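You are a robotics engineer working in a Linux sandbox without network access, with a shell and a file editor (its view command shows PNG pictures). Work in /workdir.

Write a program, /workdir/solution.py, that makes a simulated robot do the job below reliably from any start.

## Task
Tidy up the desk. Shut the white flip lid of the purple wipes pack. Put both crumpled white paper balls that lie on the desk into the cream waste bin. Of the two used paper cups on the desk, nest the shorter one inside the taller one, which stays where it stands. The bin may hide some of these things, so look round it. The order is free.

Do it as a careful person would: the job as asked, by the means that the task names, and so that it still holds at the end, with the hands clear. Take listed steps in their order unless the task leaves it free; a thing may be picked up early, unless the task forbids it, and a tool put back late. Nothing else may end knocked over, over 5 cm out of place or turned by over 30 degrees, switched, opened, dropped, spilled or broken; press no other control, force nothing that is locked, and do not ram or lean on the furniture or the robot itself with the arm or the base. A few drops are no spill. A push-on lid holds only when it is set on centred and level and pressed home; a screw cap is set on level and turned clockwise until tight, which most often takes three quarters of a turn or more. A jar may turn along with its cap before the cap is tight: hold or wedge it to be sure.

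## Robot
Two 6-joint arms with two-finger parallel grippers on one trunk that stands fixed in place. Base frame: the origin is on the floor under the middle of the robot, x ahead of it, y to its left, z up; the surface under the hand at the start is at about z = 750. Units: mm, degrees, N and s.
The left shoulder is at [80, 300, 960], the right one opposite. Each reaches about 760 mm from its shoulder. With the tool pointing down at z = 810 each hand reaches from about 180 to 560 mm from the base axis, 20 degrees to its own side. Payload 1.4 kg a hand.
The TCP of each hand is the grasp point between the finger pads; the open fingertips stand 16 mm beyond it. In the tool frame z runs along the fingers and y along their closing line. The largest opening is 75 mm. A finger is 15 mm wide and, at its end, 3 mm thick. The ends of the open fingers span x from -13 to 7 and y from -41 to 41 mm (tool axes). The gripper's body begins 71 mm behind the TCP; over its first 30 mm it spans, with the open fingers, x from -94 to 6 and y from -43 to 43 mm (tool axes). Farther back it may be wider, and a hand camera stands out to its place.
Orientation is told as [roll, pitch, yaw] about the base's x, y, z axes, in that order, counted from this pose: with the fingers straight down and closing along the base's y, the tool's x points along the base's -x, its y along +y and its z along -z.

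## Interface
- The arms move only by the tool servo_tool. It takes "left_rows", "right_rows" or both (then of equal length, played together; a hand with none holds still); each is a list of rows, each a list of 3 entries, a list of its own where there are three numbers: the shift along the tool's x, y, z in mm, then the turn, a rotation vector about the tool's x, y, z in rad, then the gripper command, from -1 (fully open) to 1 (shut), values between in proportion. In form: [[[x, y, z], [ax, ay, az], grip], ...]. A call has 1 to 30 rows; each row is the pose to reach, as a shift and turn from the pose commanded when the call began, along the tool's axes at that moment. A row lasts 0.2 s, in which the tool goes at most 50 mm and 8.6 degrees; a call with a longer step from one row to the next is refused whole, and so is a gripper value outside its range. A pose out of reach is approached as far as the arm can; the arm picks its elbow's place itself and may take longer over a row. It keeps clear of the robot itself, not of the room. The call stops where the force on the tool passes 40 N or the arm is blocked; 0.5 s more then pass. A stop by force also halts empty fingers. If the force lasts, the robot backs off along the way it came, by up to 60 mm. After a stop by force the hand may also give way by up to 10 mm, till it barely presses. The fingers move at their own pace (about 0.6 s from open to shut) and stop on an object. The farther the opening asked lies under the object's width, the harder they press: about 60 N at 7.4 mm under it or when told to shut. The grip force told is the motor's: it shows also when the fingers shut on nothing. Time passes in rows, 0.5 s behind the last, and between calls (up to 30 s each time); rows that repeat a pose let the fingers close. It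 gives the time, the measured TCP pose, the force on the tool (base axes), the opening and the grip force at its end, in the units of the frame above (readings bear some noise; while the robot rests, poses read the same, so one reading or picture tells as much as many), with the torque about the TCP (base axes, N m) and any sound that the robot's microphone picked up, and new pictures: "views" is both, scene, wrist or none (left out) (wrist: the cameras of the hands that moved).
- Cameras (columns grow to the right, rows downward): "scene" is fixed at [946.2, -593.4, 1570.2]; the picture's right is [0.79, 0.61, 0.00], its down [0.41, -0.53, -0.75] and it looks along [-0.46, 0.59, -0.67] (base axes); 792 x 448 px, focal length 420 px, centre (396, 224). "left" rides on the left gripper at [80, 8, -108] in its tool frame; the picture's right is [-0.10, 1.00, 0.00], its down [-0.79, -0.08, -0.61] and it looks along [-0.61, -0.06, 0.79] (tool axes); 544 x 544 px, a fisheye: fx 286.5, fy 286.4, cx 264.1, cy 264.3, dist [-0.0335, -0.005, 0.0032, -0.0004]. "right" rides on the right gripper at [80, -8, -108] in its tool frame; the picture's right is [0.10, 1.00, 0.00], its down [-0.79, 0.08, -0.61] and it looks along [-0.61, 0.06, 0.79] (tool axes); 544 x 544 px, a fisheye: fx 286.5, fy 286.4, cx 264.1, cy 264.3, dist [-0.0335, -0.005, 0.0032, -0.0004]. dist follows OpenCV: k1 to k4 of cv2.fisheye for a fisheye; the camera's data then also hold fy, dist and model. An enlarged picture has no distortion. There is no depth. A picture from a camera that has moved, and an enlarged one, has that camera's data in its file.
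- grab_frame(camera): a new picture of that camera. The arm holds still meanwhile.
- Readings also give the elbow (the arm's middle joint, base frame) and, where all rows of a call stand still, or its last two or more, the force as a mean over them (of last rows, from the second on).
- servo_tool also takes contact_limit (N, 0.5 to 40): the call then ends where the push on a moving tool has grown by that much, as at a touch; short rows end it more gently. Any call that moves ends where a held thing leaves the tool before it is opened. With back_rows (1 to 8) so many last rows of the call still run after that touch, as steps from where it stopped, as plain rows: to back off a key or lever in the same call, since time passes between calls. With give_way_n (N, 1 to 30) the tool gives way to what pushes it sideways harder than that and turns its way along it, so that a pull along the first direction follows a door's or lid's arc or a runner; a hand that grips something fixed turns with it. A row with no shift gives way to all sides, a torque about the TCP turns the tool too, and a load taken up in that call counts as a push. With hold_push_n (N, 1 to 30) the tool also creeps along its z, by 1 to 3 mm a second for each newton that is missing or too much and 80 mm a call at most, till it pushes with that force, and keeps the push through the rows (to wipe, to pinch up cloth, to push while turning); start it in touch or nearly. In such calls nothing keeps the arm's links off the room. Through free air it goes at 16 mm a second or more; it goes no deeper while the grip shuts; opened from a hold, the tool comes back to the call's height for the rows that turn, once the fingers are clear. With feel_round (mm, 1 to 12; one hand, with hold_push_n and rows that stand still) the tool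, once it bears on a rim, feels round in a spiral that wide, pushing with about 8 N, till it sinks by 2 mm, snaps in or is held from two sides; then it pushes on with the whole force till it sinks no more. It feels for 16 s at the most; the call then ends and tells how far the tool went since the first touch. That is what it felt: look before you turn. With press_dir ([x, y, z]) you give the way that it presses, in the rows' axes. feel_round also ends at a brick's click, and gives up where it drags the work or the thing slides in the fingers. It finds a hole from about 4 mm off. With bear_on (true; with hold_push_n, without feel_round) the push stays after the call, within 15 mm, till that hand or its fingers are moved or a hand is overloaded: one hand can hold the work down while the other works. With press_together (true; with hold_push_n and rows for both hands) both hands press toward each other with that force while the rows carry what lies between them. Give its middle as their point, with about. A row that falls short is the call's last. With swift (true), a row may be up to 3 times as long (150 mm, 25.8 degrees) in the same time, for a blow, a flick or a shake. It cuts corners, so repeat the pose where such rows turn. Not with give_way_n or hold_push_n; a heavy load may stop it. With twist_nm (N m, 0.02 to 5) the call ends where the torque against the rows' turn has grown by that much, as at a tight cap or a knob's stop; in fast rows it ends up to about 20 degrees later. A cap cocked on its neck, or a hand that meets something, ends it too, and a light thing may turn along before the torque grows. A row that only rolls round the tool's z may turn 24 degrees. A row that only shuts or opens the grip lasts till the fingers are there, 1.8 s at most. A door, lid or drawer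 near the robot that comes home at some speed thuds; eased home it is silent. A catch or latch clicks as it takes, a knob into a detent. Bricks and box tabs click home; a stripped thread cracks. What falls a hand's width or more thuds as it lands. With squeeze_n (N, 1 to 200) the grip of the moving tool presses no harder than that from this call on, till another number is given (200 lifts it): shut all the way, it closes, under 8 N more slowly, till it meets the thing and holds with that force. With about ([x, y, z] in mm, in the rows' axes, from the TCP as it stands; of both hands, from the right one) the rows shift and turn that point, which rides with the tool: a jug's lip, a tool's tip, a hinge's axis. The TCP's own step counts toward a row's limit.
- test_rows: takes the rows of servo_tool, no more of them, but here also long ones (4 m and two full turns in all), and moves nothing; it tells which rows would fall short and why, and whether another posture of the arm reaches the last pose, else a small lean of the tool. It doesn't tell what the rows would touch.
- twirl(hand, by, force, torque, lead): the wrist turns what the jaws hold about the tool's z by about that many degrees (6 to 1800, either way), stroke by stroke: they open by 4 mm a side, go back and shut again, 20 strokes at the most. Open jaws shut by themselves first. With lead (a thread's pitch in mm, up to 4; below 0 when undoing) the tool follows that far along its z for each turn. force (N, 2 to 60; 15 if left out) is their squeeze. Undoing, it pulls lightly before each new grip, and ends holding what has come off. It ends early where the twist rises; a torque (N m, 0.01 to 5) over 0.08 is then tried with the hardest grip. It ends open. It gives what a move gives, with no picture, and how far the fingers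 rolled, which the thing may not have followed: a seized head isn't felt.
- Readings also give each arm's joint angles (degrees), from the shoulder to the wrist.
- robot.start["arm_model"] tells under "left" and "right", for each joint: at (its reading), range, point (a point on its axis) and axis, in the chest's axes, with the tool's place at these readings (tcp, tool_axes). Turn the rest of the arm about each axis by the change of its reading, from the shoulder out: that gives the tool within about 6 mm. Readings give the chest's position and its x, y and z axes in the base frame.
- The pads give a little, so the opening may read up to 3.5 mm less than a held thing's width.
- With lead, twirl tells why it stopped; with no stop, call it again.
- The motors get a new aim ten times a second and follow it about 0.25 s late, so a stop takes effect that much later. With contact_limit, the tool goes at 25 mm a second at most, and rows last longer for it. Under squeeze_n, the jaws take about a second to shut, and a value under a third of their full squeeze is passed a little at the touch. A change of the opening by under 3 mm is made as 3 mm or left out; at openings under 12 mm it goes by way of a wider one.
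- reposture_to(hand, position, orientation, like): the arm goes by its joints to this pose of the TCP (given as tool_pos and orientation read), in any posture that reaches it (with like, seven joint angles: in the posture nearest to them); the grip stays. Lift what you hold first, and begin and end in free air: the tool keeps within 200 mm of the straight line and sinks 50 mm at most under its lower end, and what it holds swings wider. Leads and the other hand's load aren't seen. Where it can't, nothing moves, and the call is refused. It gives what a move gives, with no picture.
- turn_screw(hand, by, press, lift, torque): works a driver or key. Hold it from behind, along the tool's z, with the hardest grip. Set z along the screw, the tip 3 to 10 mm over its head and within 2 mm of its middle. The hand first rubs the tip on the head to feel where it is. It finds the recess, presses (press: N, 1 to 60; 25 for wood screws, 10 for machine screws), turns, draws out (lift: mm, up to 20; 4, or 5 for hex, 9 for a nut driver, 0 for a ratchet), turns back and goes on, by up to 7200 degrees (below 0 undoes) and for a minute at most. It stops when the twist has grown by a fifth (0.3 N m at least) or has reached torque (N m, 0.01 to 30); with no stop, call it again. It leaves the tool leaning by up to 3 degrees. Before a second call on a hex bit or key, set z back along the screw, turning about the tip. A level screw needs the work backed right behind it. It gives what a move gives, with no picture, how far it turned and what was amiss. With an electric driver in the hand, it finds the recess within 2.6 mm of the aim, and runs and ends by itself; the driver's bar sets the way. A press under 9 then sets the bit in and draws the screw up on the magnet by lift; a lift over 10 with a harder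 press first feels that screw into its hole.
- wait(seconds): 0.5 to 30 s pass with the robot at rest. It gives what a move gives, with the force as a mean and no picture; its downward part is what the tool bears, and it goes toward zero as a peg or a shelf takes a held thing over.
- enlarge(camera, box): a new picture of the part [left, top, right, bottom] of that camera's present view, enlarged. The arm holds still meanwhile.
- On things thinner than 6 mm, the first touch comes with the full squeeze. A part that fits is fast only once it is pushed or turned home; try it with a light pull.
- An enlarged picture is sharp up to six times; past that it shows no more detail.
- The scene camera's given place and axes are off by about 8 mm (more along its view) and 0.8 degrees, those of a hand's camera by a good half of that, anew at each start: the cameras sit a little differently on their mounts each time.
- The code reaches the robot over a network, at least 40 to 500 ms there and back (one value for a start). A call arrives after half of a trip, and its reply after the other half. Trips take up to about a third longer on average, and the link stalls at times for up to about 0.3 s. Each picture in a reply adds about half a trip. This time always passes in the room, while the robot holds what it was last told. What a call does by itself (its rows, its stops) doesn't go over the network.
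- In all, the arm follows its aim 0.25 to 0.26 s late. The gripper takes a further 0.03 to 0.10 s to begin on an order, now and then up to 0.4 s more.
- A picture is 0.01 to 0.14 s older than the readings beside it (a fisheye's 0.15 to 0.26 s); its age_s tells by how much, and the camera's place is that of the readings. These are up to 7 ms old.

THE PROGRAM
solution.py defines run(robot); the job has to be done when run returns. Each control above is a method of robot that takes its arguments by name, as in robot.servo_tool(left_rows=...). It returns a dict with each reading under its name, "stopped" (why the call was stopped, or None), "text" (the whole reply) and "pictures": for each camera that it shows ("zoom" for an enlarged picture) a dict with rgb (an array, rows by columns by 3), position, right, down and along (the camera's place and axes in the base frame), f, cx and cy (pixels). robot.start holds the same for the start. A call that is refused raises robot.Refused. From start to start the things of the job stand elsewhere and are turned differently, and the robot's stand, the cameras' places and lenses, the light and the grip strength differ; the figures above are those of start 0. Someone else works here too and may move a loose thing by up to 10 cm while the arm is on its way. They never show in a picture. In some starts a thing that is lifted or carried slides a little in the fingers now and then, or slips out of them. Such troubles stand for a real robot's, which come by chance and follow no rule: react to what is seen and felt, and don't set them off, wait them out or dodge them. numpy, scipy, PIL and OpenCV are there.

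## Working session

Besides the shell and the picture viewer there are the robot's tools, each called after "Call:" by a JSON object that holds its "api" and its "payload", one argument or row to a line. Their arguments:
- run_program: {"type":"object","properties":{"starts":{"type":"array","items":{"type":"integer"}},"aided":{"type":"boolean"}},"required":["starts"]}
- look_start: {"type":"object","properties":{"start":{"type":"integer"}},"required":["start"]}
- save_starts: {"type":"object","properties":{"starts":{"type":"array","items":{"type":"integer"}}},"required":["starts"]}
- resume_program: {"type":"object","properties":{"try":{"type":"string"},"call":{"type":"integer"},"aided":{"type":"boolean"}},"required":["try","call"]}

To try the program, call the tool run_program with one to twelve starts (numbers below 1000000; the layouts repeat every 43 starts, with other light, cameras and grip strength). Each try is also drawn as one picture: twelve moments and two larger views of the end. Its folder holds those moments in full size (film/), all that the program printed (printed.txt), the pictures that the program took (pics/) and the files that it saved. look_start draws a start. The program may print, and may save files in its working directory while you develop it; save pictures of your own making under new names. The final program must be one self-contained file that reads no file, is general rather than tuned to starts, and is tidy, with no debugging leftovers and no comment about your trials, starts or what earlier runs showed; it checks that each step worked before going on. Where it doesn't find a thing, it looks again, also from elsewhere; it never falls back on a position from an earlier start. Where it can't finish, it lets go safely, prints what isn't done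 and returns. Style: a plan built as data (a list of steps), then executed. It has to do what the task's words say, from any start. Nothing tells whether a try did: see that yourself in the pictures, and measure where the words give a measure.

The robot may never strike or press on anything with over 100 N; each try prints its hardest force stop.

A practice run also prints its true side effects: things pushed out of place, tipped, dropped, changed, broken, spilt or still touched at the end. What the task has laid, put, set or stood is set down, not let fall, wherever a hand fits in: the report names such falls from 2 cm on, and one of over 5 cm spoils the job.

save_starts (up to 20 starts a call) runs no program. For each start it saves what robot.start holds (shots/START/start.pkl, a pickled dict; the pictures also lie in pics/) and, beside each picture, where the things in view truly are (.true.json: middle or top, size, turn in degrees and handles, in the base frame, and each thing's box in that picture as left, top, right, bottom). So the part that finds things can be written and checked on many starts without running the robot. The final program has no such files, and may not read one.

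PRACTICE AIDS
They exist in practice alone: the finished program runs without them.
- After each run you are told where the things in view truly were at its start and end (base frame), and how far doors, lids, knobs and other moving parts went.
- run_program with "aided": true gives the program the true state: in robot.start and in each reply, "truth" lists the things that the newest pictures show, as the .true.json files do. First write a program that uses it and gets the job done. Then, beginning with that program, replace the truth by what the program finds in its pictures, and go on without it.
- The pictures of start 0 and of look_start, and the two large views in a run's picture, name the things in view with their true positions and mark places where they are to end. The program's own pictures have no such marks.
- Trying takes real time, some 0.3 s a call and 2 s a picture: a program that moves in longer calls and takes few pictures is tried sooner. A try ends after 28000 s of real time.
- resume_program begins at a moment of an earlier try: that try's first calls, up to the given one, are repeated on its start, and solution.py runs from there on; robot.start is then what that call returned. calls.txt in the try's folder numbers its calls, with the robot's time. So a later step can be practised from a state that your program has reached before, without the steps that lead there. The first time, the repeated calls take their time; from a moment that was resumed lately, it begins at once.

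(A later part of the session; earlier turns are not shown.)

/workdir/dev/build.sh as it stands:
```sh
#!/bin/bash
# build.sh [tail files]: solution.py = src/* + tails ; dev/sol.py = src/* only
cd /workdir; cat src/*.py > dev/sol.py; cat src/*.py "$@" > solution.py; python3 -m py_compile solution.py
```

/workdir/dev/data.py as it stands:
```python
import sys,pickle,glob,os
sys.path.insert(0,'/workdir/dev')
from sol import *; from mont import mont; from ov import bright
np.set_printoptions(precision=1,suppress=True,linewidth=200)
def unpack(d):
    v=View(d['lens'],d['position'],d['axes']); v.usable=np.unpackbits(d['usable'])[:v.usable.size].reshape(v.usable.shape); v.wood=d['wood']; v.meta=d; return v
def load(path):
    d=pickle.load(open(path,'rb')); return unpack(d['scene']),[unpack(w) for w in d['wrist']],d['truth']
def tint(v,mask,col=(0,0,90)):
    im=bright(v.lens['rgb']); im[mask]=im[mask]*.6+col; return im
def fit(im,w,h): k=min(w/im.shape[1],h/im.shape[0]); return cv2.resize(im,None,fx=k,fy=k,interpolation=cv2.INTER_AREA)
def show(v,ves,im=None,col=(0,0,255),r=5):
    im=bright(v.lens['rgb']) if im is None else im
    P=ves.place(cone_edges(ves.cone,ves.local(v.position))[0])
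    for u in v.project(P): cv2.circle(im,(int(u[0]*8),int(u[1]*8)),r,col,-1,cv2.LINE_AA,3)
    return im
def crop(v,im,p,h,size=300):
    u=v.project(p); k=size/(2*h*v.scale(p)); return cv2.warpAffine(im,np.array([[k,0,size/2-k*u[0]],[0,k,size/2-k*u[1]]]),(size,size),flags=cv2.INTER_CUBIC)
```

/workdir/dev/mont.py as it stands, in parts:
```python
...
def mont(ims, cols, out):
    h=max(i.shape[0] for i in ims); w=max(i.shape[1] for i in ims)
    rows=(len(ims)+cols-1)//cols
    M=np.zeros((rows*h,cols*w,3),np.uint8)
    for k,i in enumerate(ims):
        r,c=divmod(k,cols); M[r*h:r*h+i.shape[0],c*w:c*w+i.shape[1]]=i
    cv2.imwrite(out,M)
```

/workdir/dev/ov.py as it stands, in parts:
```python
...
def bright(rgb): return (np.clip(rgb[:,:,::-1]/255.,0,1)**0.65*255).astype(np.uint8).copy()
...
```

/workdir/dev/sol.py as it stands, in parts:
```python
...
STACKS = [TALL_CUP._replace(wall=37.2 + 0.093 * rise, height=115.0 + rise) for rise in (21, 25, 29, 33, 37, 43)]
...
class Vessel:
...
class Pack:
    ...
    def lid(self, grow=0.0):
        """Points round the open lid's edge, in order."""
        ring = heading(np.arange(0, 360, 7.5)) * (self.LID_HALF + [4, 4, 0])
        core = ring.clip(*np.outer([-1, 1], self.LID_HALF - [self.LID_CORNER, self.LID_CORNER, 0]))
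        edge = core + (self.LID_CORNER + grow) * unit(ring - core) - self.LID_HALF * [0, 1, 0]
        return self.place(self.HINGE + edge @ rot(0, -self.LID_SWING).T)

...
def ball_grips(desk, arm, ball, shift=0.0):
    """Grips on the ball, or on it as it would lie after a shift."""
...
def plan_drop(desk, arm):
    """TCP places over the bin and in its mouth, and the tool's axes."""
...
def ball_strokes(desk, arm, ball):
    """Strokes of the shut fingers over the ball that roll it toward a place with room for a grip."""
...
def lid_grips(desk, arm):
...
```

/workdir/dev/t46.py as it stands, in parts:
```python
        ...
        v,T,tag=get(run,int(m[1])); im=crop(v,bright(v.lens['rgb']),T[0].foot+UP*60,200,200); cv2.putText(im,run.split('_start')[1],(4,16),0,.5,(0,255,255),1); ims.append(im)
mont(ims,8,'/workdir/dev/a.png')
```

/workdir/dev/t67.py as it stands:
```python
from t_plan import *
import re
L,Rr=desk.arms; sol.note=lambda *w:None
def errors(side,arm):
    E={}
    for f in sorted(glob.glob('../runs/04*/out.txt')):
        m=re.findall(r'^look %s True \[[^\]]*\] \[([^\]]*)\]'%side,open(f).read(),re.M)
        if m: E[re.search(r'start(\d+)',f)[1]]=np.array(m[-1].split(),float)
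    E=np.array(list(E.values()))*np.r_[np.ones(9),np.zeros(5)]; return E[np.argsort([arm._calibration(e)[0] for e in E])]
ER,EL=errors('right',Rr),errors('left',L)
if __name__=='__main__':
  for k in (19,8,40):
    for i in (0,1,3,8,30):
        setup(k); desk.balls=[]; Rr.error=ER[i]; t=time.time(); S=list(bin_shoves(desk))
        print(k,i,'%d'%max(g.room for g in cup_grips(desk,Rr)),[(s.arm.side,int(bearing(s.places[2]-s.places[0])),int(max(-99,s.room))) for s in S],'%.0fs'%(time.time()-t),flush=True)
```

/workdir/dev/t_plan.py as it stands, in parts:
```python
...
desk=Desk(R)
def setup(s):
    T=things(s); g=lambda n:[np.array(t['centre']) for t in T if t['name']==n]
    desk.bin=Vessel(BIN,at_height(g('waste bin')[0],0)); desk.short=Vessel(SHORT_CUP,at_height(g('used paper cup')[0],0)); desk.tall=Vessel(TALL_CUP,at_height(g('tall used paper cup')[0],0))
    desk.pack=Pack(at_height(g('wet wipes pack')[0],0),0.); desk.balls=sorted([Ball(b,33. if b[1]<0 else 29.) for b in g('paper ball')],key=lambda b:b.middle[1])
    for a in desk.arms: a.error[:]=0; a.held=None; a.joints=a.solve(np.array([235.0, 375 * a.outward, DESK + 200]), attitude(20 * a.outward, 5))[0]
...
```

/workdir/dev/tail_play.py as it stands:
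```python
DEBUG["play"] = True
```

```bash
cd /workdir/dev; cat > t68.py <<'EOF'
from t67 import *
for k in range(int(sys.argv[1]),43,2):
    out=[]; lid=[]; near=[]
    try: setup(k)
    except IndexError: print(k,'hidden'); continue
    for i in (0,1,4,-1):
        setup(k); Rr.error=ER[i].copy(); L.error=EL[i].copy()
        lid.append(int(max(-99,max(g.room for a in desk.arms for g in lid_grips(desk,a)))))
        near.append(int(max(-99,max(g.room for a in desk.arms for g in ball_grips(desk,a,desk.balls[-1])))))
        desk.short=None; desk.tall=Vessel(STACKS[2],desk.tall.foot); b=desk.balls[0]
        r=max(-99,max(g.room for g in ball_grips(desk,Rr,b))); s='%d'%r
        if r<8: s+='/s%d'%max([-99]+[x.room for x in ball_strokes(desk,Rr,b)])
        try: plan_drop(desk,Rr); plan_drop(desk,L)
        except Failed: s+='NODROP'
        out.append(s)
    print('%2d'%k,'lid',lid,'near',near,'far',*out,flush=True)
EOF
(OMP_NUM_THREADS=1 python3 t68.py 0 > /tmp/a.txt &  OMP_NUM_THREADS=1 python3 t68.py 1 > /tmp/b.txt; wait); sort -n /tmp/a.txt /tmp/b.txt
```

```text
 0 lid [23, 23, 23, 23] near [34, 33, 27, 30] far 29 42 42 42
 1 lid [24, 24, 23, 23] near [33, 33, 33, 29] far -3/s25 0/s28 0/s26 0/s26
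 2 lid [23, 23, 23, 23] near [27, 27, 27, 27] far 17 17 17 15
 3 lid [23, 23, 23, 23] near [27, 27, 32, 30] far 37 40 40 25
 4 lid [24, 24, 23, 23] near [27, 33, 33, 27] far 37 40 40 33
 5 lid [20, 20, 23, 25] near [32, 32, 32, 27] far -1/s27 12 12 15
 6 lid [23, 23, 23, 23] near [27, 27, 33, 36] far 29 44 46 46
 7 lid [23, 23, 23, 23] near [27, 27, 27, 27] far 29 44 46 46
 8 lid [24, 24, 23, 23] near [33, 33, 33, 29] far 26 26 26 27
 9 lid [26, 26, 26, 25] near [27, 27, 32, 27] far -13/s9 -9/s13 -9/s13 -9/s19
10 lid [20, 20, 23, 25] near [32, 32, 32, 27] far -1/s26 12 12 15
11 lid [23, 23, 23, 23] near [27, 27, 28, 27] far 29 35 36 36
12 lid [23, 23, 23, 23] near [27, 27, 27, 27] far 29 44 46 46
13 lid [23, 23, 23, 22] near [27, 27, 27, 28] far 27 27 27 27
14 lid [23, 23, 23, 23] near [27, 27, 27, 27] far 29 44 46 46
15 lid [22, 22, 22, 22] near [27, 27, 27, 27] far 37 45 48 39
16 lid [23, 23, 23, 23] near [29, 28, 28, 27] far 29 41 41 41
17 lid [26, 26, 26, 25] near [27, 27, 32, 27] far 0/s28 0/s28 0/s27 10
18 lid [26, 26, 26, 25] near [27, 27, 32, 27] far -1/s27 12 12 15
19 lid [20, 20, 23, 25] near [32, 32, 32, 27] far -1/s26 12 12 15
20 lid [20, 20, 23, 25] near [32, 32, 32, 27] far -1/s27 12 12 15
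21 lid [24, 24, 23, 23] near [30, 30, 30, 28] far 11 12 12 16
22 lid [24, 24, 23, 23] near [33, 33, 33, 29] far 18 21 22 19
23 lid [23, 23, 23, 23] near [27, 27, 27, 27] far 19 24 26 24
24 lid [22, 22, 22, 22] near [32, 32, 31, 27] far 29 29 29 28
25 lid [23, 23, 23, 23] near [27, 27, 27, 27] far 37 40 45 44
26 lid [23, 23, 23, 23] near [27, 27, 27, 27] far 27 27 26 26
27 lid [22, 22, 22, 22] near [27, 27, 27, 27] far 33 48 48 48
28 lid [23, 23, 23, 23] near [32, 32, 32, 29] far 29 44 46 46
29 lid [23, 23, 23, 23] near [27, 27, 27, 36] far 29 44 46 46
30 lid [26, 26, 26, 25] near [27, 27, 32, 27] far 0/s28 2/s28 2/s27 11
31 lid [23, 23, 23, 23] near [27, 27, 27, 27] far 37 40 45 44
32 lid [22, 22, 22, 22] near [27, 27, 27, 27] far 33 48 48 48
33 lid [23, 23, 23, 23] near [27, 27, 32, 33] far 29 44 46 46
34 lid [23, 23, 23, 23] near [27, 36, 27, 33] far 29 43 43 35
35 lid [23, 23, 23, 23] near [27, 36, 27, 33] far 23 23 28 21
36 lid [23, 23, 23, 23] near [27, 27, 27, 27] far 37 40 45 44
37 lid [19, 22, 25, 25] near [30, 30, 27, 27] far -1/s26 12 12 15
38 lid [20, 20, 23, 25] near [32, 32, 32, 27] far -1/s26 12 12 15
39 lid [23, 23, 23, 23] near [27, 27, 27, 27] far 37 40 45 44
40 lid [23, 23, 23, 22] near [27, 27, 27, 27] far 37 46 47 45
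41 lid [19, 22, 25, 25] near [30, 30, 27, 27] far -1/s26 12 12 15
42 lid [23, 23, 23, 22] near [27, 27, 27, 27] far 37 46 48 45
```

```bash
cd /workdir; bash dev/build.sh dev/tail_play.py; python3 -c "
for k,b in ((33,700100),(33,310000),(7,402000),(29,503000),(19,604000),(3,705000)): print(k,b+(k-b)%43)"
```

```text
33 700116
33 310020
7 402014
29 503000
19 604040
3 705031
```

Call:
{"api": "run_program", "payload": {
  "starts": [521236,700116,310020,402014,503000,604040,705031,955583]
}}

```text
start 521236: the program ran to its end; ended at 239 s after 155 calls; force stops 0; side effects: none; picture: runs/051_start521236/film.png
truly, at the start (base frame, mm): wipes lid middle [660.0, 204.0, 845.0], turned to 100.0 degrees (shut 0.0, open 150.0); paper ball middle [722.0, -298.0, 773.0]; waste bin middle [576.0, -76.0, 878.0], turned -10.0 degrees; paper ball middle [487.0, 205.0, 768.0]; used paper cup middle [568.0, -321.0, 799.0], turned 47.0 degrees; tall used paper cup middle [833.0, -259.0, 808.0], turned -125.0 degrees; wet wipe middle [660.0, 170.0, 799.0], its own corners [[592.0, 132.0, 798.0], [593.0, 203.0, 802.0], [728.0, 203.0, 802.0], [727.0, 132.0, 798.0]], 36% lying open; wet wipes pack middle [660.0, 170.0, 781.0], turned -90.0 degrees; charging plug middle [665.0, -469.0, 754.0], turned 90.0 degrees
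truly, at the end (base frame, mm): wipes lid middle [664.0, 168.0, 816.0], turned to -0.0 degrees (shut 0.0, open 150.0); waste bin middle [576.0, -76.0, 878.0], turned -10.0 degrees; used paper cup middle [828.0, -260.0, 843.0], turned 57.0 degrees; tall used paper cup middle [828.0, -260.0, 808.0], turned -123.0 degrees
truly, parts that move: wipes lid turns from 0 (shut) to 150 (open) degrees: 100 at the start, -0 to 100 on the way, -0 at the end; small notebook cover turns from 0 (shut) to 175 (open) degrees: -0 at the start, -0 to -0 on the way, -0 at the end; earbud case lid turns from 0 (shut) to 105 (open) degrees: -0 at the start, -0 to -0 on the way, -0 at the end; forward arrow key slides from 0 (shut) to 1 (open) mm: -0 at the start, -0 to -0 on the way, -0 at the end; down arrow key slides from 0 (shut) to 1 (open) mm: -0 at the start, -0 to -0 on the way, -0 at the end; end key slides from 0 (shut) to 1 (open) mm: -0 at the start, -0 to -0 on the way, -0 at the end; up arrow key slides from 0 (shut) to 1 (open) mm: -0 at the start, -0 to -0 on the way, -0 at the end; second shift key slides from 0 (shut) to 1 (open) mm: -0 at the start, -0 to -0 on the way, -0 at the end
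The desk is tidy.

start 700116: the program ran to its end; ended at 251 s after 153 calls; force stops 0; side effects: none; picture: runs/051_start700116/film.png
truly, at the start (base frame, mm): wipes lid middle [660.0, 204.0, 845.0], turned to 100.0 degrees (shut 0.0, open 150.0); paper ball middle [722.0, -298.0, 773.0]; waste bin middle [576.0, -76.0, 878.0], turned -10.0 degrees; paper ball middle [487.0, 205.0, 768.0]; used paper cup middle [568.0, -321.0, 799.0], turned 47.0 degrees; tall used paper cup middle [833.0, -259.0, 808.0], turned -125.0 degrees; binned tissue middle [560.0, -78.0, 765.0], its own corners [[518.0, -113.0, 795.0], [599.0, -166.0, 760.0], [586.0, -40.0, 786.0], [519.0, -3.0, 754.0]], 71% lying open; wet wipe middle [660.0, 170.0, 799.0], its own corners [[592.0, 132.0, 798.0], [593.0, 203.0, 802.0], [728.0, 203.0, 802.0], [727.0, 132.0, 798.0]], 36% lying open; wet wipes pack middle [660.0, 170.0, 781.0], turned -90.0 degrees; charging plug middle [665.0, -469.0, 754.0], turned 90.0 degrees
truly, at the end (base frame, mm): wipes lid middle [663.0, 168.0, 816.0], turned to -0.0 degrees (shut 0.0, open 150.0); paper ball middle [517.0, -86.0, 777.0]; waste bin middle [576.0, -76.0, 878.0], turned -10.0 degrees; used paper cup middle [833.0, -256.0, 843.0], turned 39.0 degrees; tall used paper cup middle [833.0, -256.0, 808.0], turned -119.0 degrees
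truly, parts that move: wipes lid turns from 0 (shut) to 150 (open) degrees: 100 at the start, -0 to 100 on the way, -0 at the end; small notebook cover turns from 0 (shut) to 175 (open) degrees: -0 at the start, -0 to -0 on the way, -0 at the end; earbud case lid turns from 0 (shut) to 105 (open) degrees: -0 at the start, -0 to -0 on the way, -0 at the end; forward arrow key slides from 0 (shut) to 1 (open) mm: -0 at the start, -0 to -0 on the way, -0 at the end; down arrow key slides from 0 (shut) to 1 (open) mm: -0 at the start, -0 to -0 on the way, -0 at the end; end key slides from 0 (shut) to 1 (open) mm: -0 at the start, -0 to -0 on the way, -0 at the end; click pad slides from 0 (shut) to 1 (open) mm: -0 at the start, -0 to -0 on the way, -0 at the end; shift key slides from 0 (shut) to 1 (open) mm: -0 at the start, -0 to -0 on the way, -0 at the end
Could not put the other paper ball into the bin this time: there is too little room at a paper ball.
Could not nest the short cup in the tall one this time: there is too little room at the cups.
Could not put the other paper ball into the bin this time: there is too little room at a paper ball.
Could not nest the short cup in the tall one this time: there is too little room at the cups.
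The desk is tidy.

start 310020: the program ran to its end; ended at 246 s after 154 calls; force stops 0; side effects: none; picture: runs/051_start310020/film.png
truly, at the start (base frame, mm): wipes lid middle [660.0, 204.0, 845.0], turned to 100.0 degrees (shut 0.0, open 150.0); paper ball middle [722.0, -298.0, 773.0]; waste bin middle [576.0, -76.0, 878.0], turned -10.0 degrees; paper ball middle [487.0, 205.0, 768.0]; used paper cup middle [568.0, -321.0, 799.0], turned 47.0 degrees; tall used paper cup middle [833.0, -259.0, 808.0], turned -125.0 degrees; wet wipe middle [660.0, 170.0, 799.0], its own corners [[592.0, 132.0, 798.0], [593.0, 203.0, 802.0], [728.0, 203.0, 802.0], [727.0, 132.0, 798.0]], 36% lying open; wet wipes pack middle [660.0, 170.0, 781.0], turned -90.0 degrees; charging plug middle [665.0, -469.0, 754.0], turned 90.0 degrees
truly, at the end (base frame, mm): wipes lid middle [665.0, 167.0, 816.0], turned to -0.0 degrees (shut 0.0, open 150.0); waste bin middle [576.0, -76.0, 878.0], turned -10.0 degrees; used paper cup middle [834.0, -259.0, 843.0], turned 77.0 degrees; tall used paper cup middle [834.0, -259.0, 808.0], turned -125.0 degrees
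truly, parts that move: wipes lid turns from 0 (shut) to 150 (open) degrees: 100 at the start, -0 to 100 on the way, -0 at the end; small notebook cover turns from 0 (shut) to 175 (open) degrees: -0 at the start, -0 to -0 on the way, -0 at the end; earbud case lid turns from 0 (shut) to 105 (open) degrees: -0 at the start, -0 to -0 on the way, -0 at the end; ctrl key slides from 0 (shut) to 1 (open) mm: -0 at the start, -0 to -0 on the way, -0 at the end; fn key slides from 0 (shut) to 1 (open) mm: -0 at the start, -0 to -0 on the way, -0 at the end; forward arrow key slides from 0 (shut) to 1 (open) mm: -0 at the start, -0 to -0 on the way, -0 at the end; down arrow key slides from 0 (shut) to 1 (open) mm: -0 at the start, -0 to -0 on the way, -0 at the end; end key slides from 0 (shut) to 1 (open) mm: -0 at the start, -0 to -0 on the way, -0 at the end
Could not put the other paper ball into the bin this time: there is too little room at a paper ball.
Could not nest the short cup in the tall one this time: there is too little room at the cups.
The desk is tidy.

start 402014: the program ran to its end; ended at 252 s after 148 calls; force stops 0; side effects: none; picture: runs/051_start402014/film.png
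truly, at the start (base frame, mm): wipes lid middle [660.0, 204.0, 845.0], turned to 100.0 degrees (shut 0.0, open 150.0); paper ball middle [722.0, -298.0, 773.0]; waste bin middle [453.0, -44.0, 878.0], turned 18.0 degrees; paper ball middle [487.0, 205.0, 768.0]; used paper cup middle [458.0, -267.0, 799.0], turned 45.0 degrees; tall used paper cup middle [825.0, -281.0, 808.0], turned -102.0 degrees; binned tissue middle [440.0, -54.0, 765.0], its own corners [[419.0, -104.0, 795.0], [515.0, -113.0, 760.0], [445.0, -7.0, 786.0], [369.0, -6.0, 754.0]], 71% lying open; wet wipe middle [660.0, 170.0, 799.0], its own corners [[592.0, 132.0, 798.0], [593.0, 203.0, 802.0], [728.0, 203.0, 802.0], [727.0, 132.0, 798.0]], 36% lying open; wet wipes pack middle [660.0, 170.0, 781.0], turned -90.0 degrees; charging plug middle [665.0, -469.0, 754.0], turned 90.0 degrees
truly, at the end (base frame, mm): wipes lid middle [663.0, 168.0, 816.0], turned to -0.0 degrees (shut 0.0, open 150.0); waste bin middle [453.0, -44.0, 878.0], turned 18.0 degrees; used paper cup middle [825.0, -281.0, 843.0], turned 11.0 degrees; tall used paper cup middle [825.0, -281.0, 808.0], turned -102.0 degrees; binned tissue middle [440.0, -53.0, 761.0], its own corners [[422.0, -103.0, 793.0], [511.0, -116.0, 761.0], [455.0, 2.0, 758.0], [369.0, -6.0, 754.0]], 76% lying open
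truly, parts that move: wipes lid turns from 0 (shut) to 150 (open) degrees: 100 at the start, -0 to 100 on the way, -0 at the end; small notebook cover turns from 0 (shut) to 175 (open) degrees: -0 at the start, -0 to -0 on the way, -0 at the end; earbud case lid turns from 0 (shut) to 105 (open) degrees: -0 at the start, -0 to -0 on the way, -0 at the end; forward arrow key slides from 0 (shut) to 1 (open) mm: -0 at the start, -0 to -0 on the way, -0 at the end; down arrow key slides from 0 (shut) to 1 (open) mm: -0 at the start, -0 to -0 on the way, -0 at the end; end key slides from 0 (shut) to 1 (open) mm: -0 at the start, -0 to -0 on the way, -0 at the end; up arrow key slides from 0 (shut) to 1 (open) mm: -0 at the start, -0 to -0 on the way, -0 at the end; second shift key slides from 0 (shut) to 1 (open) mm: -0 at the start, -0 to -0 on the way, -0 at the end
The desk is tidy.

start 503000: the program ran to its end; ended at 257 s after 166 calls; force stops 0; side effects: none; picture: runs/051_start503000/film.png
truly, at the start (base frame, mm): wipes lid middle [660.0, 204.0, 845.0], turned to 100.0 degrees (shut 0.0, open 150.0); paper ball middle [722.0, -298.0, 773.0]; waste bin middle [490.0, -75.0, 878.0], turned 4.0 degrees; paper ball middle [487.0, 205.0, 768.0]; used paper cup middle [402.0, -307.0, 799.0], turned -93.0 degrees; tall used paper cup middle [825.0, -272.0, 808.0], turned -113.0 degrees; binned tissue middle [475.0, -81.0, 765.0], its own corners [[443.0, -126.0, 795.0], [535.0, -156.0, 760.0], [491.0, -37.0, 786.0], [417.0, -19.0, 754.0]], 71% lying open; wet wipe middle [660.0, 170.0, 799.0], its own corners [[592.0, 132.0, 798.0], [593.0, 203.0, 802.0], [728.0, 203.0, 802.0], [727.0, 132.0, 798.0]], 36% lying open; wet wipes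 pack middle [660.0, 170.0, 781.0], turned -90.0 degrees; charging plug middle [665.0, -469.0, 754.0], turned 90.0 degrees
truly, at the end (base frame, mm): wipes lid middle [665.0, 167.0, 816.0], turned to -0.0 degrees (shut 0.0, open 150.0); waste bin middle [490.0, -75.0, 878.0], turned 4.0 degrees; paper ball middle [451.0, -56.0, 772.0]; used paper cup middle [825.0, -272.0, 843.0], turned -45.0 degrees; tall used paper cup middle [825.0, -272.0, 808.0], turned -113.0 degrees; binned tissue middle [476.0, -79.0, 762.0], its own corners [[450.0, -122.0, 793.0], [535.0, -156.0, 763.0], [493.0, -33.0, 784.0], [417.0, -19.0, 754.0]], 75% lying open
truly, parts that move: wipes lid turns from 0 (shut) to 150 (open) degrees: 100 at the start, -0 to 100 on the way, -0 at the end; small notebook cover turns from 0 (shut) to 175 (open) degrees: -0 at the start, -0 to -0 on the way, -0 at the end; earbud case lid turns from 0 (shut) to 105 (open) degrees: -0 at the start, -0 to -0 on the way, -0 at the end; ctrl key slides from 0 (shut) to 1 (open) mm: -0 at the start, -0 to -0 on the way, -0 at the end; fn key slides from 0 (shut) to 1 (open) mm: -0 at the start, -0 to -0 on the way, -0 at the end; shift key slides from 0 (shut) to 1 (open) mm: -0 at the start, -0 to -0 on the way, -0 at the end; forward arrow key slides from 0 (shut) to 1 (open) mm: -0 at the start, -0 to -0 on the way, -0 at the end; down arrow key slides from 0 (shut) to 1 (open) mm: -0 at the start, -0 to -0 on the way, -0 at the end
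The desk is tidy.

start 604040: the program ran to its end; ended at 239 s after 158 calls; force stops 0; side effects: none; picture: runs/051_start604040/film.png
truly, at the start (base frame, mm): wipes lid middle [710.0, 254.0, 845.0], turned to 100.0 degrees (shut 0.0, open 150.0); paper ball middle [772.0, -248.0, 773.0]; waste bin middle [524.0, -20.0, 878.0], turned -164.0 degrees; paper ball middle [537.0, 255.0, 768.0]; used paper cup middle [598.0, -282.0, 799.0], turned -85.0 degrees; tall used paper cup middle [750.0, -50.0, 808.0], turned -161.0 degrees; wet wipe middle [710.0, 220.0, 799.0], its own corners [[642.0, 182.0, 798.0], [643.0, 253.0, 802.0], [778.0, 253.0, 802.0], [777.0, 182.0, 798.0]], 36% lying open; wet wipes pack middle [710.0, 220.0, 781.0], turned -90.0 degrees; binned tissue middle [538.0, -11.0, 765.0], its own corners [[560.0, 39.0, 795.0], [465.0, 51.0, 760.0], [530.0, -58.0, 787.0], [607.0, -61.0, 754.0]], 72% lying open; charging plug middle [715.0, -419.0, 754.0], turned 90.0 degrees
truly, at the end (base frame, mm): wipes lid middle [710.0, 219.0, 816.0], turned to -0.0 degrees (shut 0.0, open 150.0); paper ball middle [545.0, -47.0, 778.0]; waste bin middle [524.0, -20.0, 878.0], turned -164.0 degrees; used paper cup middle [749.0, -49.0, 843.0], turned -47.0 degrees; tall used paper cup middle [750.0, -49.0, 808.0], turned -159.0 degrees
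truly, parts that move: wipes lid turns from 0 (shut) to 150 (open) degrees: 100 at the start, -0 to 100 on the way, -0 at the end; small notebook cover turns from 0 (shut) to 175 (open) degrees: -0 at the start, -0 to -0 on the way, -0 at the end; earbud case lid turns from 0 (shut) to 105 (open) degrees: -0 at the start, -0 to -0 on the way, -0 at the end; click pad slides from 0 (shut) to 1 (open) mm: -0 at the start, -0 to -0 on the way, -0 at the end; shift key slides from 0 (shut) to 1 (open) mm: -0 at the start, -0 to -0 on the way, -0 at the end; space key slides from 0 (shut) to 1 (open) mm: -0 at the start, -0 to -0 on the way, -0 at the end; ctrl key slides from 0 (shut) to 1 (open) mm: -0 at the start, -0 to -0 on the way, -0 at the end; caps key slides from 0 (shut) to 1 (open) mm: -0 at the start, -0 to -0 on the way, -0 at the end
Could not put the other paper ball into the bin this time: there is too little room at a paper ball.
The desk is tidy.

start 705031: the program ran to its end; ended at 252 s after 143 calls; force stops 0; side effects: none; picture: runs/051_start705031/film.png
truly, at the start (base frame, mm): wipes lid middle [660.0, 204.0, 845.0], turned to 100.0 degrees (shut 0.0, open 150.0); paper ball middle [722.0, -298.0, 773.0]; waste bin middle [495.0, -107.0, 878.0], turned 5.0 degrees; paper ball middle [487.0, 205.0, 768.0]; used paper cup middle [619.0, -328.0, 799.0], turned -154.0 degrees; tall used paper cup middle [814.0, -273.0, 808.0], turned 143.0 degrees; binned tissue middle [480.0, -114.0, 765.0], its own corners [[449.0, -158.0, 796.0], [541.0, -187.0, 759.0], [495.0, -69.0, 786.0], [421.0, -52.0, 754.0]], 71% lying open; discarded note middle [524.0, -80.0, 754.0], its own corners [[514.0, -133.0, 754.0], [577.0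, -91.0, 754.0], [535.0, -27.0, 754.0], [472.0, -70.0, 754.0]], 100% lying open; wet wipe middle [660.0, 170.0, 799.0], its own corners [[592.0, 132.0, 798.0], [593.0, 203.0, 802.0], [728.0, 203.0, 802.0], [727.0, 132.0, 798.0]], 36% lying open; wet wipes pack middle [660.0, 170.0, 781.0], turned -90.0 degrees
truly, at the end (base frame, mm): wipes lid middle [662.0, 168.0, 816.0], turned to -0.0 degrees (shut 0.0, open 150.0); paper ball middle [498.0, -104.0, 778.0]; waste bin middle [495.0, -107.0, 878.0], turned 5.0 degrees; used paper cup middle [814.0, -273.0, 843.0], turned -149.0 degrees; tall used paper cup middle [814.0, -273.0, 808.0], turned 143.0 degrees; binned tissue middle [484.0, -114.0, 761.0], its own corners [[456.0, -160.0, 790.0], [542.0, -187.0, 764.0], [516.0, -65.0, 796.0], [421.0, -52.0, 754.0]], 79% lying open
truly, parts that move: wipes lid turns from 0 (shut) to 150 (open) degrees: 100 at the start, -0 to 100 on the way, -0 at the end; small notebook cover turns from 0 (shut) to 175 (open) degrees: -0 at the start, -0 to -0 on the way, -0 at the end; earbud case lid turns from 0 (shut) to 105 (open) degrees: -0 at the start, -0 to -0 on the way, -0 at the end; ctrl key slides from 0 (shut) to 1 (open) mm: -0 at the start, -0 to -0 on the way, -0 at the end; forward arrow key slides from 0 (shut) to 1 (open) mm: -0 at the start, -0 to -0 on the way, -0 at the end; down arrow key slides from 0 (shut) to 1 (open) mm: -0 at the start, -0 to -0 on the way, -0 at the end; fn key slides from 0 (shut) to 1 (open) mm: -0 at the start, -0 to -0 on the way, -0 at the end; click pad slides from 0 (shut) to 1 (open) mm: -0 at the start, -0 to -0 on the way, -0 at the end
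Could not put the other paper ball into the bin this time: there is too little room at a paper ball.
The desk is tidy.

start 955583: the program ran to its end; ended at 234 s after 160 calls; force stops 0; side effects: none; picture: runs/051_start955583/film.png
truly, at the start (base frame, mm): wipes lid middle [710.0, 154.0, 845.0], turned to 100.0 degrees (shut 0.0, open 150.0); paper ball middle [772.0, -348.0, 773.0]; waste bin middle [517.0, -76.0, 878.0], turned -180.0 degrees; paper ball middle [537.0, 155.0, 768.0]; used paper cup middle [578.0, -303.0, 799.0], turned 47.0 degrees; tall used paper cup middle [722.0, -215.0, 808.0], turned 121.0 degrees; wet wipe middle [710.0, 120.0, 799.0], its own corners [[642.0, 82.0, 798.0], [643.0, 153.0, 802.0], [778.0, 153.0, 802.0], [777.0, 82.0, 798.0]], 36% lying open; wet wipes pack middle [710.0, 120.0, 781.0], turned -90.0 degrees
truly, at the end (base frame, mm): wipes lid middle [710.0, 119.0, 816.0], turned to -0.0 degrees (shut 0.0, open 150.0); waste bin middle [517.0, -76.0, 878.0], turned -180.0 degrees; used paper cup middle [717.0, -216.0, 843.0], turned 64.0 degrees; tall used paper cup middle [717.0, -216.0, 808.0], turned 109.0 degrees
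truly, parts that move: wipes lid turns from 0 (shut) to 150 (open) degrees: 100 at the start, -0 to 100 on the way, -0 at the end; small notebook cover turns from 0 (shut) to 175 (open) degrees: -0 at the start, -0 to -0 on the way, -0 at the end; earbud case lid turns from 0 (shut) to 105 (open) degrees: -0 at the start, -0 to -0 on the way, -0 at the end; ctrl key slides from 0 (shut) to 1 (open) mm: -0 at the start, -0 to -0 on the way, -0 at the end; fn key slides from 0 (shut) to 1 (open) mm: -0 at the start, -0 to -0 on the way, -0 at the end; shift key slides from 0 (shut) to 1 (open) mm: -0 at the start, -0 to -0 on the way, -0 at the end; lock key slides from 0 (shut) to 1 (open) mm: -0 at the start, -0 to -0 on the way, -0 at the end; forward arrow key slides from 0 (shut) to 1 (open) mm: -0 at the start, -0 to -0 on the way, -0 at the end
The desk is tidy.
```

```bash
cd /workdir; cp solution.py dev/good_051.py; grep -v "  play\|\[view\|grip\|nest plan" runs/051_start955583/out.txt | cut -c1-220 | head -50; ls runs/048_start955583 runs/048_start955583/pics | head -30; grep -c . runs/048_start955583/calls.txt; cut -c1-100 runs/048_start955583/calls.txt | awk '{print $1,$2,$3,$4,$5}' | head -5; grep -n "#D" src/30_find.py
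```

```text
== look over the desk
  anchor [ 0.1  0.  -0.1  0.   0.   0. ]
  anchor [0. 0. 0. 0. 0. 0.]
cups (array([ 706.7, -192.8,  750. ]), 0.68, 1.33) (array([ 564.3, -292.5,  750. ]), 1.32, 0.67)
pack [700. 136. 750.] 358.75 0.65 [699. 143. 750.] 358.75 0.39
survey [] ('Vessel', array([500.1, -55.4, 877.5])) ('Vessel', array([ 564.3, -292.5,  799. ])) ('Vessel', array([ 711.1, -203.9,  807.5])) ('Pack', array([699., 143., 784.])) ('Ball', array([ 760.6, -341.9,  772.4])) ('B
== put a paper ball into the bin 12
look left True [0.7 2.2 0.6] [ -0.2  -0.6   0.6   1.5  -0.9   1.7   0.6   0.3   0.1 -18.9  19.3   2.8   0.2   2.9] [-17.4  59.   48.7  60.8   2.2 -10.4]
paper [ 1 -6] 2311 0.98 [3.1 4. ] -0.84
seen [-2.9  1.9  0. ] 18.45
drop -40.0 45.0 25.0 -10.0 26.07
again 255.0 [501.3 -59.6 750. ] [ 1.2 -4.2 -0. ] 0.78
== look over the desk
cups (array([ 706.7, -192.7,  750. ]), 0.7, 1.34) (array([ 564.3, -292.5,  750. ]), 1.32, 0.67)
pack [700. 136. 750.] 358.75 0.65 [699.5 142.5 750. ] 358.75 0.4
survey [] ('Vessel', array([501.4, -59.7, 877.5])) ('Vessel', array([ 564.3, -292.5,  799. ])) ('Vessel', array([ 711.1, -204. ,  807.5])) ('Pack', array([699.5, 142.5, 784. ])) ('Ball', array([ 760.6, -341.9,  772.4]))
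== put the other paper ball into the bin 12
look right True [ 2.6 -0.4  0.1] [  0.5  -0.2  -0.2  -2.1  -1.5   0.6   0.4   0.3   0.4 -15.1  17.    0.8   0.    2.7] [ -4.7  61.3  66.9  -3.8   4.9 -18. ]
paper [ 5 -4] 2419 0.75 [3.5 4.5] -0.18
seen [-1.7  4.8  0. ] 15.66
drop 30.0 35.0 25.0 -10.0 31.88
again 255.0 [502. -60. 750.] [ 0.6 -0.2  0. ] 0.69
== look over the desk
cups (array([ 706.7, -192.7,  750. ]), 0.7, 1.32) (array([ 564.3, -292.5,  750. ]), 1.32, 0.71)
pack [700. 136. 750.] 358.75 0.65 [698.5 142.  750. ] 358.75 0.4
survey [] ('Vessel', array([500.7, -59.2, 877.5])) ('Vessel', array([ 564.3, -292.5,  799. ])) ('Vessel', array([ 711.1, -203.9,  807.5])) ('Pack', array([698.5, 142. , 784. ]))
== shut the lid of the wipes pack 12
lid left -15.0 50.0 24.43
look left True [-0.3 -0.   0.1] [ -0.2  -0.5   0.7   1.4  -0.9   1.8   0.6   0.3   0.1 -19.1  19.4   3.    0.2   2.8] [-2.4 49.6 67.  11.7 -8.6  6.3]
lid seen [  8.  -12.5   0. ] 8.0 0.32 [27.  3.  0.] -6.0 0.22
press 14 [ 0.4 -0.1  1. ] [ 8.9 -0.4 13.5] [9.0, -2.3, 1.0] None False
press 26 [ 0.5 -0.1  1. ] [ 6.8 -2.1 11.3] [7.4, -2.0, 2.8] None False
press 40 [ 0.5 -0.1  1. ] [ 6.1 -4.7  1.8] [2.3, -0.6, 3.5] None True
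== look over the desk
cups (array([ 564.3, -292.5,  750. ]), 1.33, 0.68) (array([ 706.7, -192.7,  750. ]), 0.71, 1.32)
survey [] ('Vessel', array([501.1, -59.4, 877.5])) ('Vessel', array([ 564.3, -292.5,  799. ])) ('Vessel', array([ 711.1, -203.9,  807.5])) ('Pack', array([706.5, 129.5, 784. ]))
== nest the short cup in the tall one 12
look right True [ 0.8  0.7 -0. ] [  0.6  -0.1  -0.5  -2.   -1.4   0.6   0.4   0.5   0.3 -14.8  18.1   0.8   0.    2.8] [ -0.9  30.5 140.7 -55.5   1.9  -0.9]
cup 98.0 [ 557.9 -294.1  750.7] [-6.6 -2.   0.7] [ 0.4 -0.3  0. ] 0.88
cup 98.0 [ 559.4 -293.9  751.4] [1.3 0.3 0.7] [ 0.3 -0.5  0. ] 0.91
cup 98.0 [ 560.7 -291.1  751. ] [-0.2  2.4 -0.5] [ 0.9 -2.1  0. ] 0.88
cup 98.0 [ 560.8 -291.4  750.9] [ 1.2  0.3 -0.1] [ 0.1 -0.9  0. ] 0.8
off [ 0.1 -0.5 -0.4]
held 0.87 [ 0.6 -0.4  0. ] [-0.4  0.3  0. ] 1.04 58.9
placing 22.5 0.0 0 26.05 60.41
held 0.84 [-0.9 -0.4 -0.8] [ 0.3  3.5 -0. ] 0.84 58.9
cup 115.0 [ 707.  -201.2  755.3] [-3.9  2.3  5.3] [0.4 0.2 0. ] 0.84
cup 115.0 [ 706.7 -200.2  755.6] [-0.2  1.1  0.3] [0.3 0.3 0. ] 0.91
  over [ 0.  -2.7 -0.7] 22.5 39.57
cup 115.0 [ 707.1 -201.1  755.2] [-0.2 -0.9 -0.3] [ 0.3 -0.3  0. ] 0.86
runs/048_start955583:
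calls.txt
film
film.png
pics
printed.txt
solution.py

runs/048_start955583/pics:
000_left.json
000_left.png
000_right.json
000_right.png
000_scene.json
000_scene.png
006_zoom.json
006_zoom.png
007_zoom.json
007_zoom.png
008_zoom.json
008_zoom.png
009_zoom.json
009_zoom.png
010_zoom.json
010_zoom.png
011_zoom.json
011_zoom.png
012_zoom.json
012_zoom.png
013_zoom.json
224
1 1.4 s reposture_to 
2 4.1 s servo_tool 
3 4.9 s reposture_to 
4 7.7 s servo_tool 
5 7.8 s enlarge 
217:    note("paper", np.array([i, j]) + half - reach, inside.sum(), white[inside].mean(), 100 * np.percentile(creased[inside], [25, 50]), ray[2])  #D
255:        note('pack', rough.foot, rough.yaw, roughs[0][1], pack.foot, pack.yaw, evidence)  #D
287:    note("lid seen", by_lid.foot - pack.foot, by_lid.yaw - pack.yaw, lid, by_body.foot - pack.foot, by_body.yaw - pack.yaw, body)  #D
```

View /workdir/runs/048_start955583/film.png

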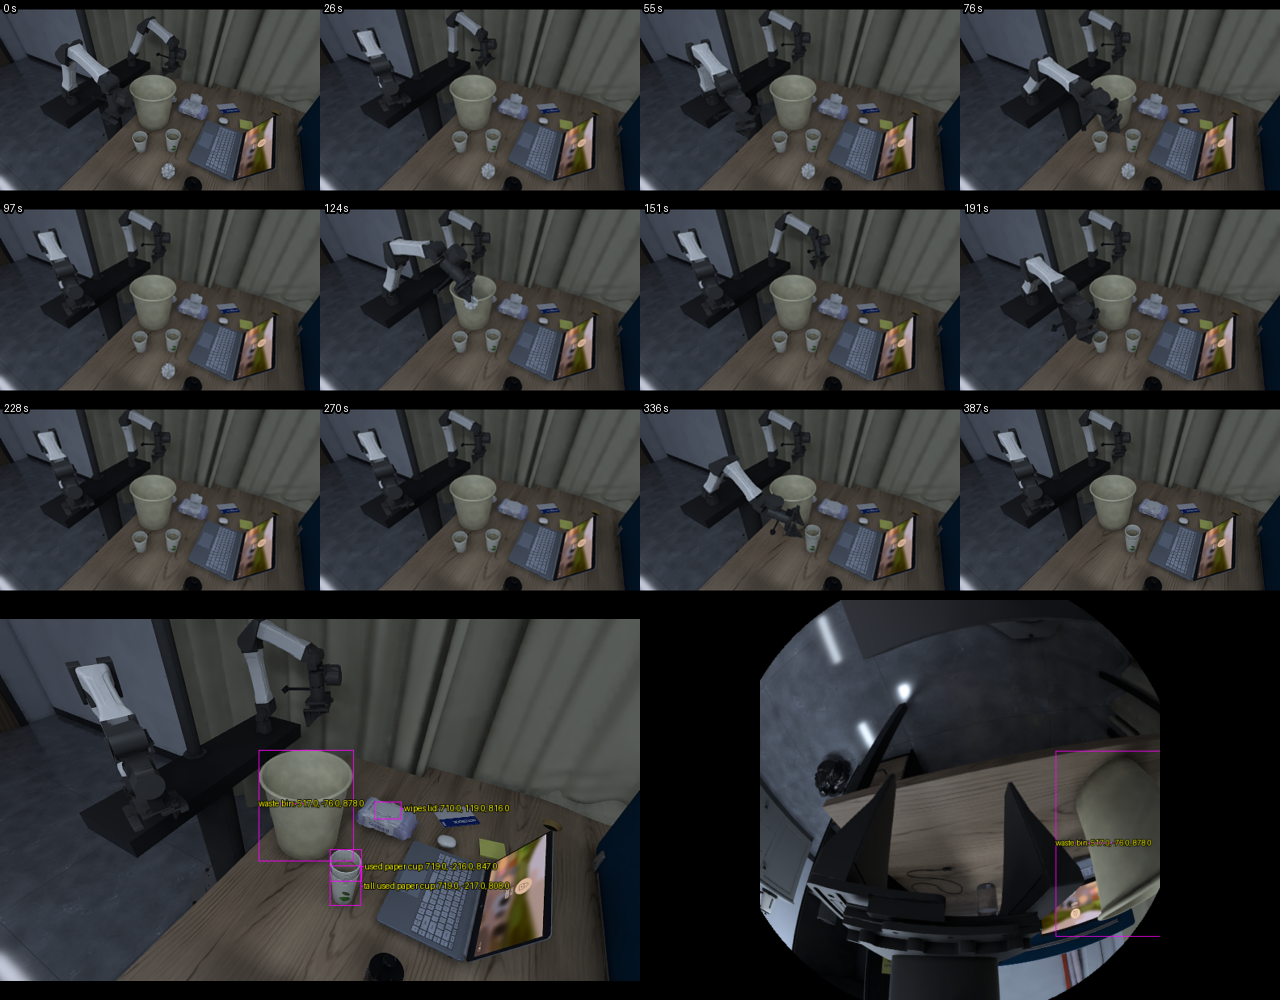

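```bash
cd /workdir; python3 - <<'EOF'
L=[l.split() for l in open('runs/048_start955583/calls.txt')]
out=[];
for l in L:
    k=' '.join(l[3:])[:40]
    if out and out[-1][1]==k: out[-1][2]+=1
    else: out.append([l[0]+'@'+l[1],k,1])
print(' | '.join('%s %s x%d'%tuple(o) for o in out))
EOF
ls runs/048_start955583/pics | grep -v zoom | grep png | tr '\n' ' '; grep "survey \[\|view" runs/051_start955583/out.txt | head -8
```

```text
1@1.4 reposture_to x1 | 2@4.1 servo_tool x1 | 3@4.9 reposture_to x1 | 4@7.7 servo_tool x1 | 5@7.8 enlarge x8 | 13@18.4 servo_tool x1 | 14@18.4 grab_frame x1 | 15@21.3 servo_tool x1 | 16@21.4 grab_frame x1 | 17@25.5 servo_tool x1 | 18@25.6 grab_frame x1 | 19@28.4 servo_tool x1 | 20@28.5 grab_frame x1 | 21@32.9 servo_tool x1 | 22@33.0 grab_frame x1 | 23@37.1 servo_tool x1 | 24@37.2 grab_frame x1 | 25@42.4 servo_tool x2 | 27@44.0 grab_frame x1 | 28@48.2 servo_tool x1 | 29@48.3 grab_frame x1 | 30@51.8 servo_tool x2 | 32@55.3 grab_frame x1 | 33@58.2 servo_tool x1 | 34@58.3 grab_frame x1 | 35@62.5 servo_tool x1 | 36@62.6 grab_frame x1 | 37@65.4 servo_tool x1 | 38@65.5 grab_frame x1 | 39@68.4 servo_tool x2 | 41@71.4 grab_frame x1 | 42@75.6 servo_tool x1 | 43@75.7 grab_frame x1 | 44@83.1 servo_tool x3 | 47@88.8 grab_frame x1 | 48@93.3 servo_tool x1 | 49@93.4 grab_frame x1 | 50@97.0 servo_tool x4 | 54@105.8 grab_frame x1 | 55@107.3 servo_tool x10 | 65@128.0 enlarge x4 | 69@128.7 grab_frame x1 | 70@129.9 servo_tool x6 | 76@142.9 enlarge x8 | 84@151.0 servo_tool x1 | 85@151.1 grab_frame x1 | 86@154.0 servo_tool x1 | 87@154.1 grab_frame x1 | 88@158.2 servo_tool x1 | 89@158.2 grab_frame x1 | 90@161.0 servo_tool x1 | 91@161.1 grab_frame x1 | 92@165.5 servo_tool x1 | 93@165.5 grab_frame x1 | 94@169.6 servo_tool x1 | 95@169.7 grab_frame x1 | 96@173.9 servo_tool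 x2 | 98@176.3 grab_frame x1 | 99@180.7 servo_tool x1 | 100@180.8 grab_frame x1 | 101@184.2 servo_tool x2 | 103@187.7 grab_frame x1 | 104@190.6 servo_tool x1 | 105@190.7 grab_frame x1 | 106@194.8 servo_tool x1 | 107@194.9 grab_frame x1 | 108@197.7 servo_tool x1 | 109@197.8 grab_frame x1 | 110@200.8 servo_tool x2 | 112@203.7 grab_frame x1 | 113@207.8 servo_tool x1 | 114@207.9 grab_frame x1 | 115@215.6 servo_tool x2 | 117@219.2 grab_frame x1 | 118@223.8 servo_tool x1 | 119@223.9 grab_frame x1 | 120@227.5 servo_tool x3 | 123@239.4 grab_frame x1 | 124@242.4 servo_tool x11 | 135@269.6 enlarge x8 | 143@275.1 servo_tool x1 | 144@275.2 grab_frame x1 | 145@278.0 servo_tool x1 | 146@278.1 grab_frame x1 | 147@282.1 servo_tool x1 | 148@282.2 grab_frame x1 | 149@284.9 servo_tool x1 | 150@285.0 grab_frame x1 | 151@289.4 servo_tool x1 | 152@289.4 grab_frame x1 | 153@293.6 servo_tool x1 | 154@293.7 grab_frame x1 | 155@299.5 servo_tool x3 | 158@305.8 grab_frame x2 | 160@307.8 servo_tool x1 | 161@307.9 grab_frame x1 | 162@309.6 servo_tool x1 | 163@309.7 grab_frame x1 | 164@311.3 servo_tool x1 | 165@311.4 grab_frame x1 | 166@314.3 servo_tool x3 | 169@317.4 grab_frame x1 | 170@320.3 servo_tool x3 | 173@322.9 grab_frame x2 | 175@324.6 servo_tool x1 | 176@324.7 grab_frame x1 | 177@327.2 servo_tool x1 | 178@327.3 grab_frame x1 | 179@329.0 servo_tool x1 | 180@329.1 grab_frame x1 | 181@330.8 servo_tool x1 | 182@330.9 grab_frame x1 | 183@333.1 servo_tool x2 | 185@336.1 grab_frame x1 | 186@341.7 servo_tool x1 | 187@341.8 enlarge x8 | 195@345.6 servo_tool x3 | 198@351.7 grab_frame x1 | 199@353.7 servo_tool x8 | 207@373.1 enlarge x4 | 211@373.7 grab_frame x1 | 212@374.8 servo_tool x5 | 217@386.2 enlarge x8
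000_left.png 000_right.png 000_scene.png 016_left.png 018_left.png 021_left.png 023_left.png 026_left.png 028_left.png 032_left.png 035_left.png 039_right.png 041_right.png 044_right.png 046_right.png 050_right.png 053_right.png 059_right.png 061_right.png 068_right.png 086_right.png 105_left.png 107_left.png 109_left.png 112_left.png 114_left.png 117_left.png 120_left.png 123_left.png 126_right.png 129_right.png 131_right.png 133_right.png 137_right.png 139_right.png 143_right.png 145_right.png 150_left.png 174_left.png 176_left.png 178_left.png 181_left.png 183_left.png 185_left.png 190_right.png 191_right.png 193_right.png 195_right.png 197_right.png 202_right.png 206_right.png 207_right.png 209_right.png 211_right.png 213_right.png 215_right.png 219_right.png 232_left.png 246_left.png [view 0 survey]
[view 1 round]
[view 2 round]
[view 3 round]
[view 4 round]
[view 5 round]
[view 6 round]
[view 7 round]
```

```bash
cd /workdir/dev; python3 - <<'EOF'
from data import *
R='../runs/048_start955583/pics/'
ims=[]
for n in ('000','016','018','021','023','026','028','032','035','150','183','185'):
    im=fit(bright(cv2.imread(R+n+'_left.png')[...,::-1].copy()),400,400); cv2.putText(im,n,(4,18),0,.6,(0,255,255),2); ims.append(im)
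mont(ims,4,'/workdir/dev/a.png')
EOF
sed -n 1,40p ../runs/051_start955583/out.txt | grep -v "  play" | cut -c1-400
```

```text
== look over the desk
  anchor [ 0.1  0.  -0.1  0.   0.   0. ]
  anchor [0. 0. 0. 0. 0. 0.]
cups (array([ 706.7, -192.8,  750. ]), 0.68, 1.33) (array([ 564.3, -292.5,  750. ]), 1.32, 0.67)
pack [700. 136. 750.] 358.75 0.65 [699. 143. 750.] 358.75 0.39
[view 0 survey]
[view 1 round]
[view 2 round]
[view 3 round]
[view 4 round]
[view 5 round]
[view 6 round]
[view 7 round]
[view 8 round]
survey [] ('Vessel', array([500.1, -55.4, 877.5])) ('Vessel', array([ 564.3, -292.5,  799. ])) ('Vessel', array([ 711.1, -203.9,  807.5])) ('Pack', array([699., 143., 784.])) ('Ball', array([ 760.6, -341.9,  772.4])) ('Ball', array([526.7, 171.1, 769.8]))
== put a paper ball into the bin 12
ball grip right [ 760.6 -341.9  772.4] -7 9.0 61.0 -30.0 3.93
ball grip right [ 760.6 -341.9  772.4] -14 0.0 57.0 -15.0 12.9
ball grip left [526.7 171.1 769.8] 0 -9.0 9.0 0.0 18.54
ball grip left [526.7 171.1 769.8] -7 -9.0 13.0 0.0 29.18
ball grip left [526.7 171.1 769.8] -14 -9.0 9.0 0.0 29.52
ball grip right [526.7 171.1 769.8] 0 18.0 49.0 0.0 16.46
ball grip right [526.7 171.1 769.8] -7 18.0 49.0 0.0 17.8
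ball grip right [526.7 171.1 769.8] -14 18.0 53.0 0.0 22.96
look left True [0.7 2.2 0.6] [ -0.2  -0.6   0.6   1.5  -0.9   1.7   0.6   0.3   0.1 -18.9  19.3   2.8   0.2   2.9] [-17.4  59.   48.7  60.8   2.2 -10.4]
[view 9 look]
paper [ 1 -6] 2311 0.98 [3.1 4. ] -0.84
[view 10 ball]
seen [-2.9  1.9  0. ] 18.45
[view 11 at]
gripped 26.2
[view 12 lifted]
drop -40.0 45.0 25.0 -10.0 26.07
again 255.0 [501.3 -59.6 750. ] [ 1.2 -4.2 -0. ] 0.78
[view 13 again]
[view 14 dropped]
== look over the desk
cups (array([ 706.7, -192.7,  750. ]), 0.7, 1.34) (array([ 564.3, -292.5,  750. ]), 1.32, 0.67)
pack [700. 136. 750.] 358.75 0.65 [699.5 142.5 750. ] 358.75 0.4
[view 15 survey]
```

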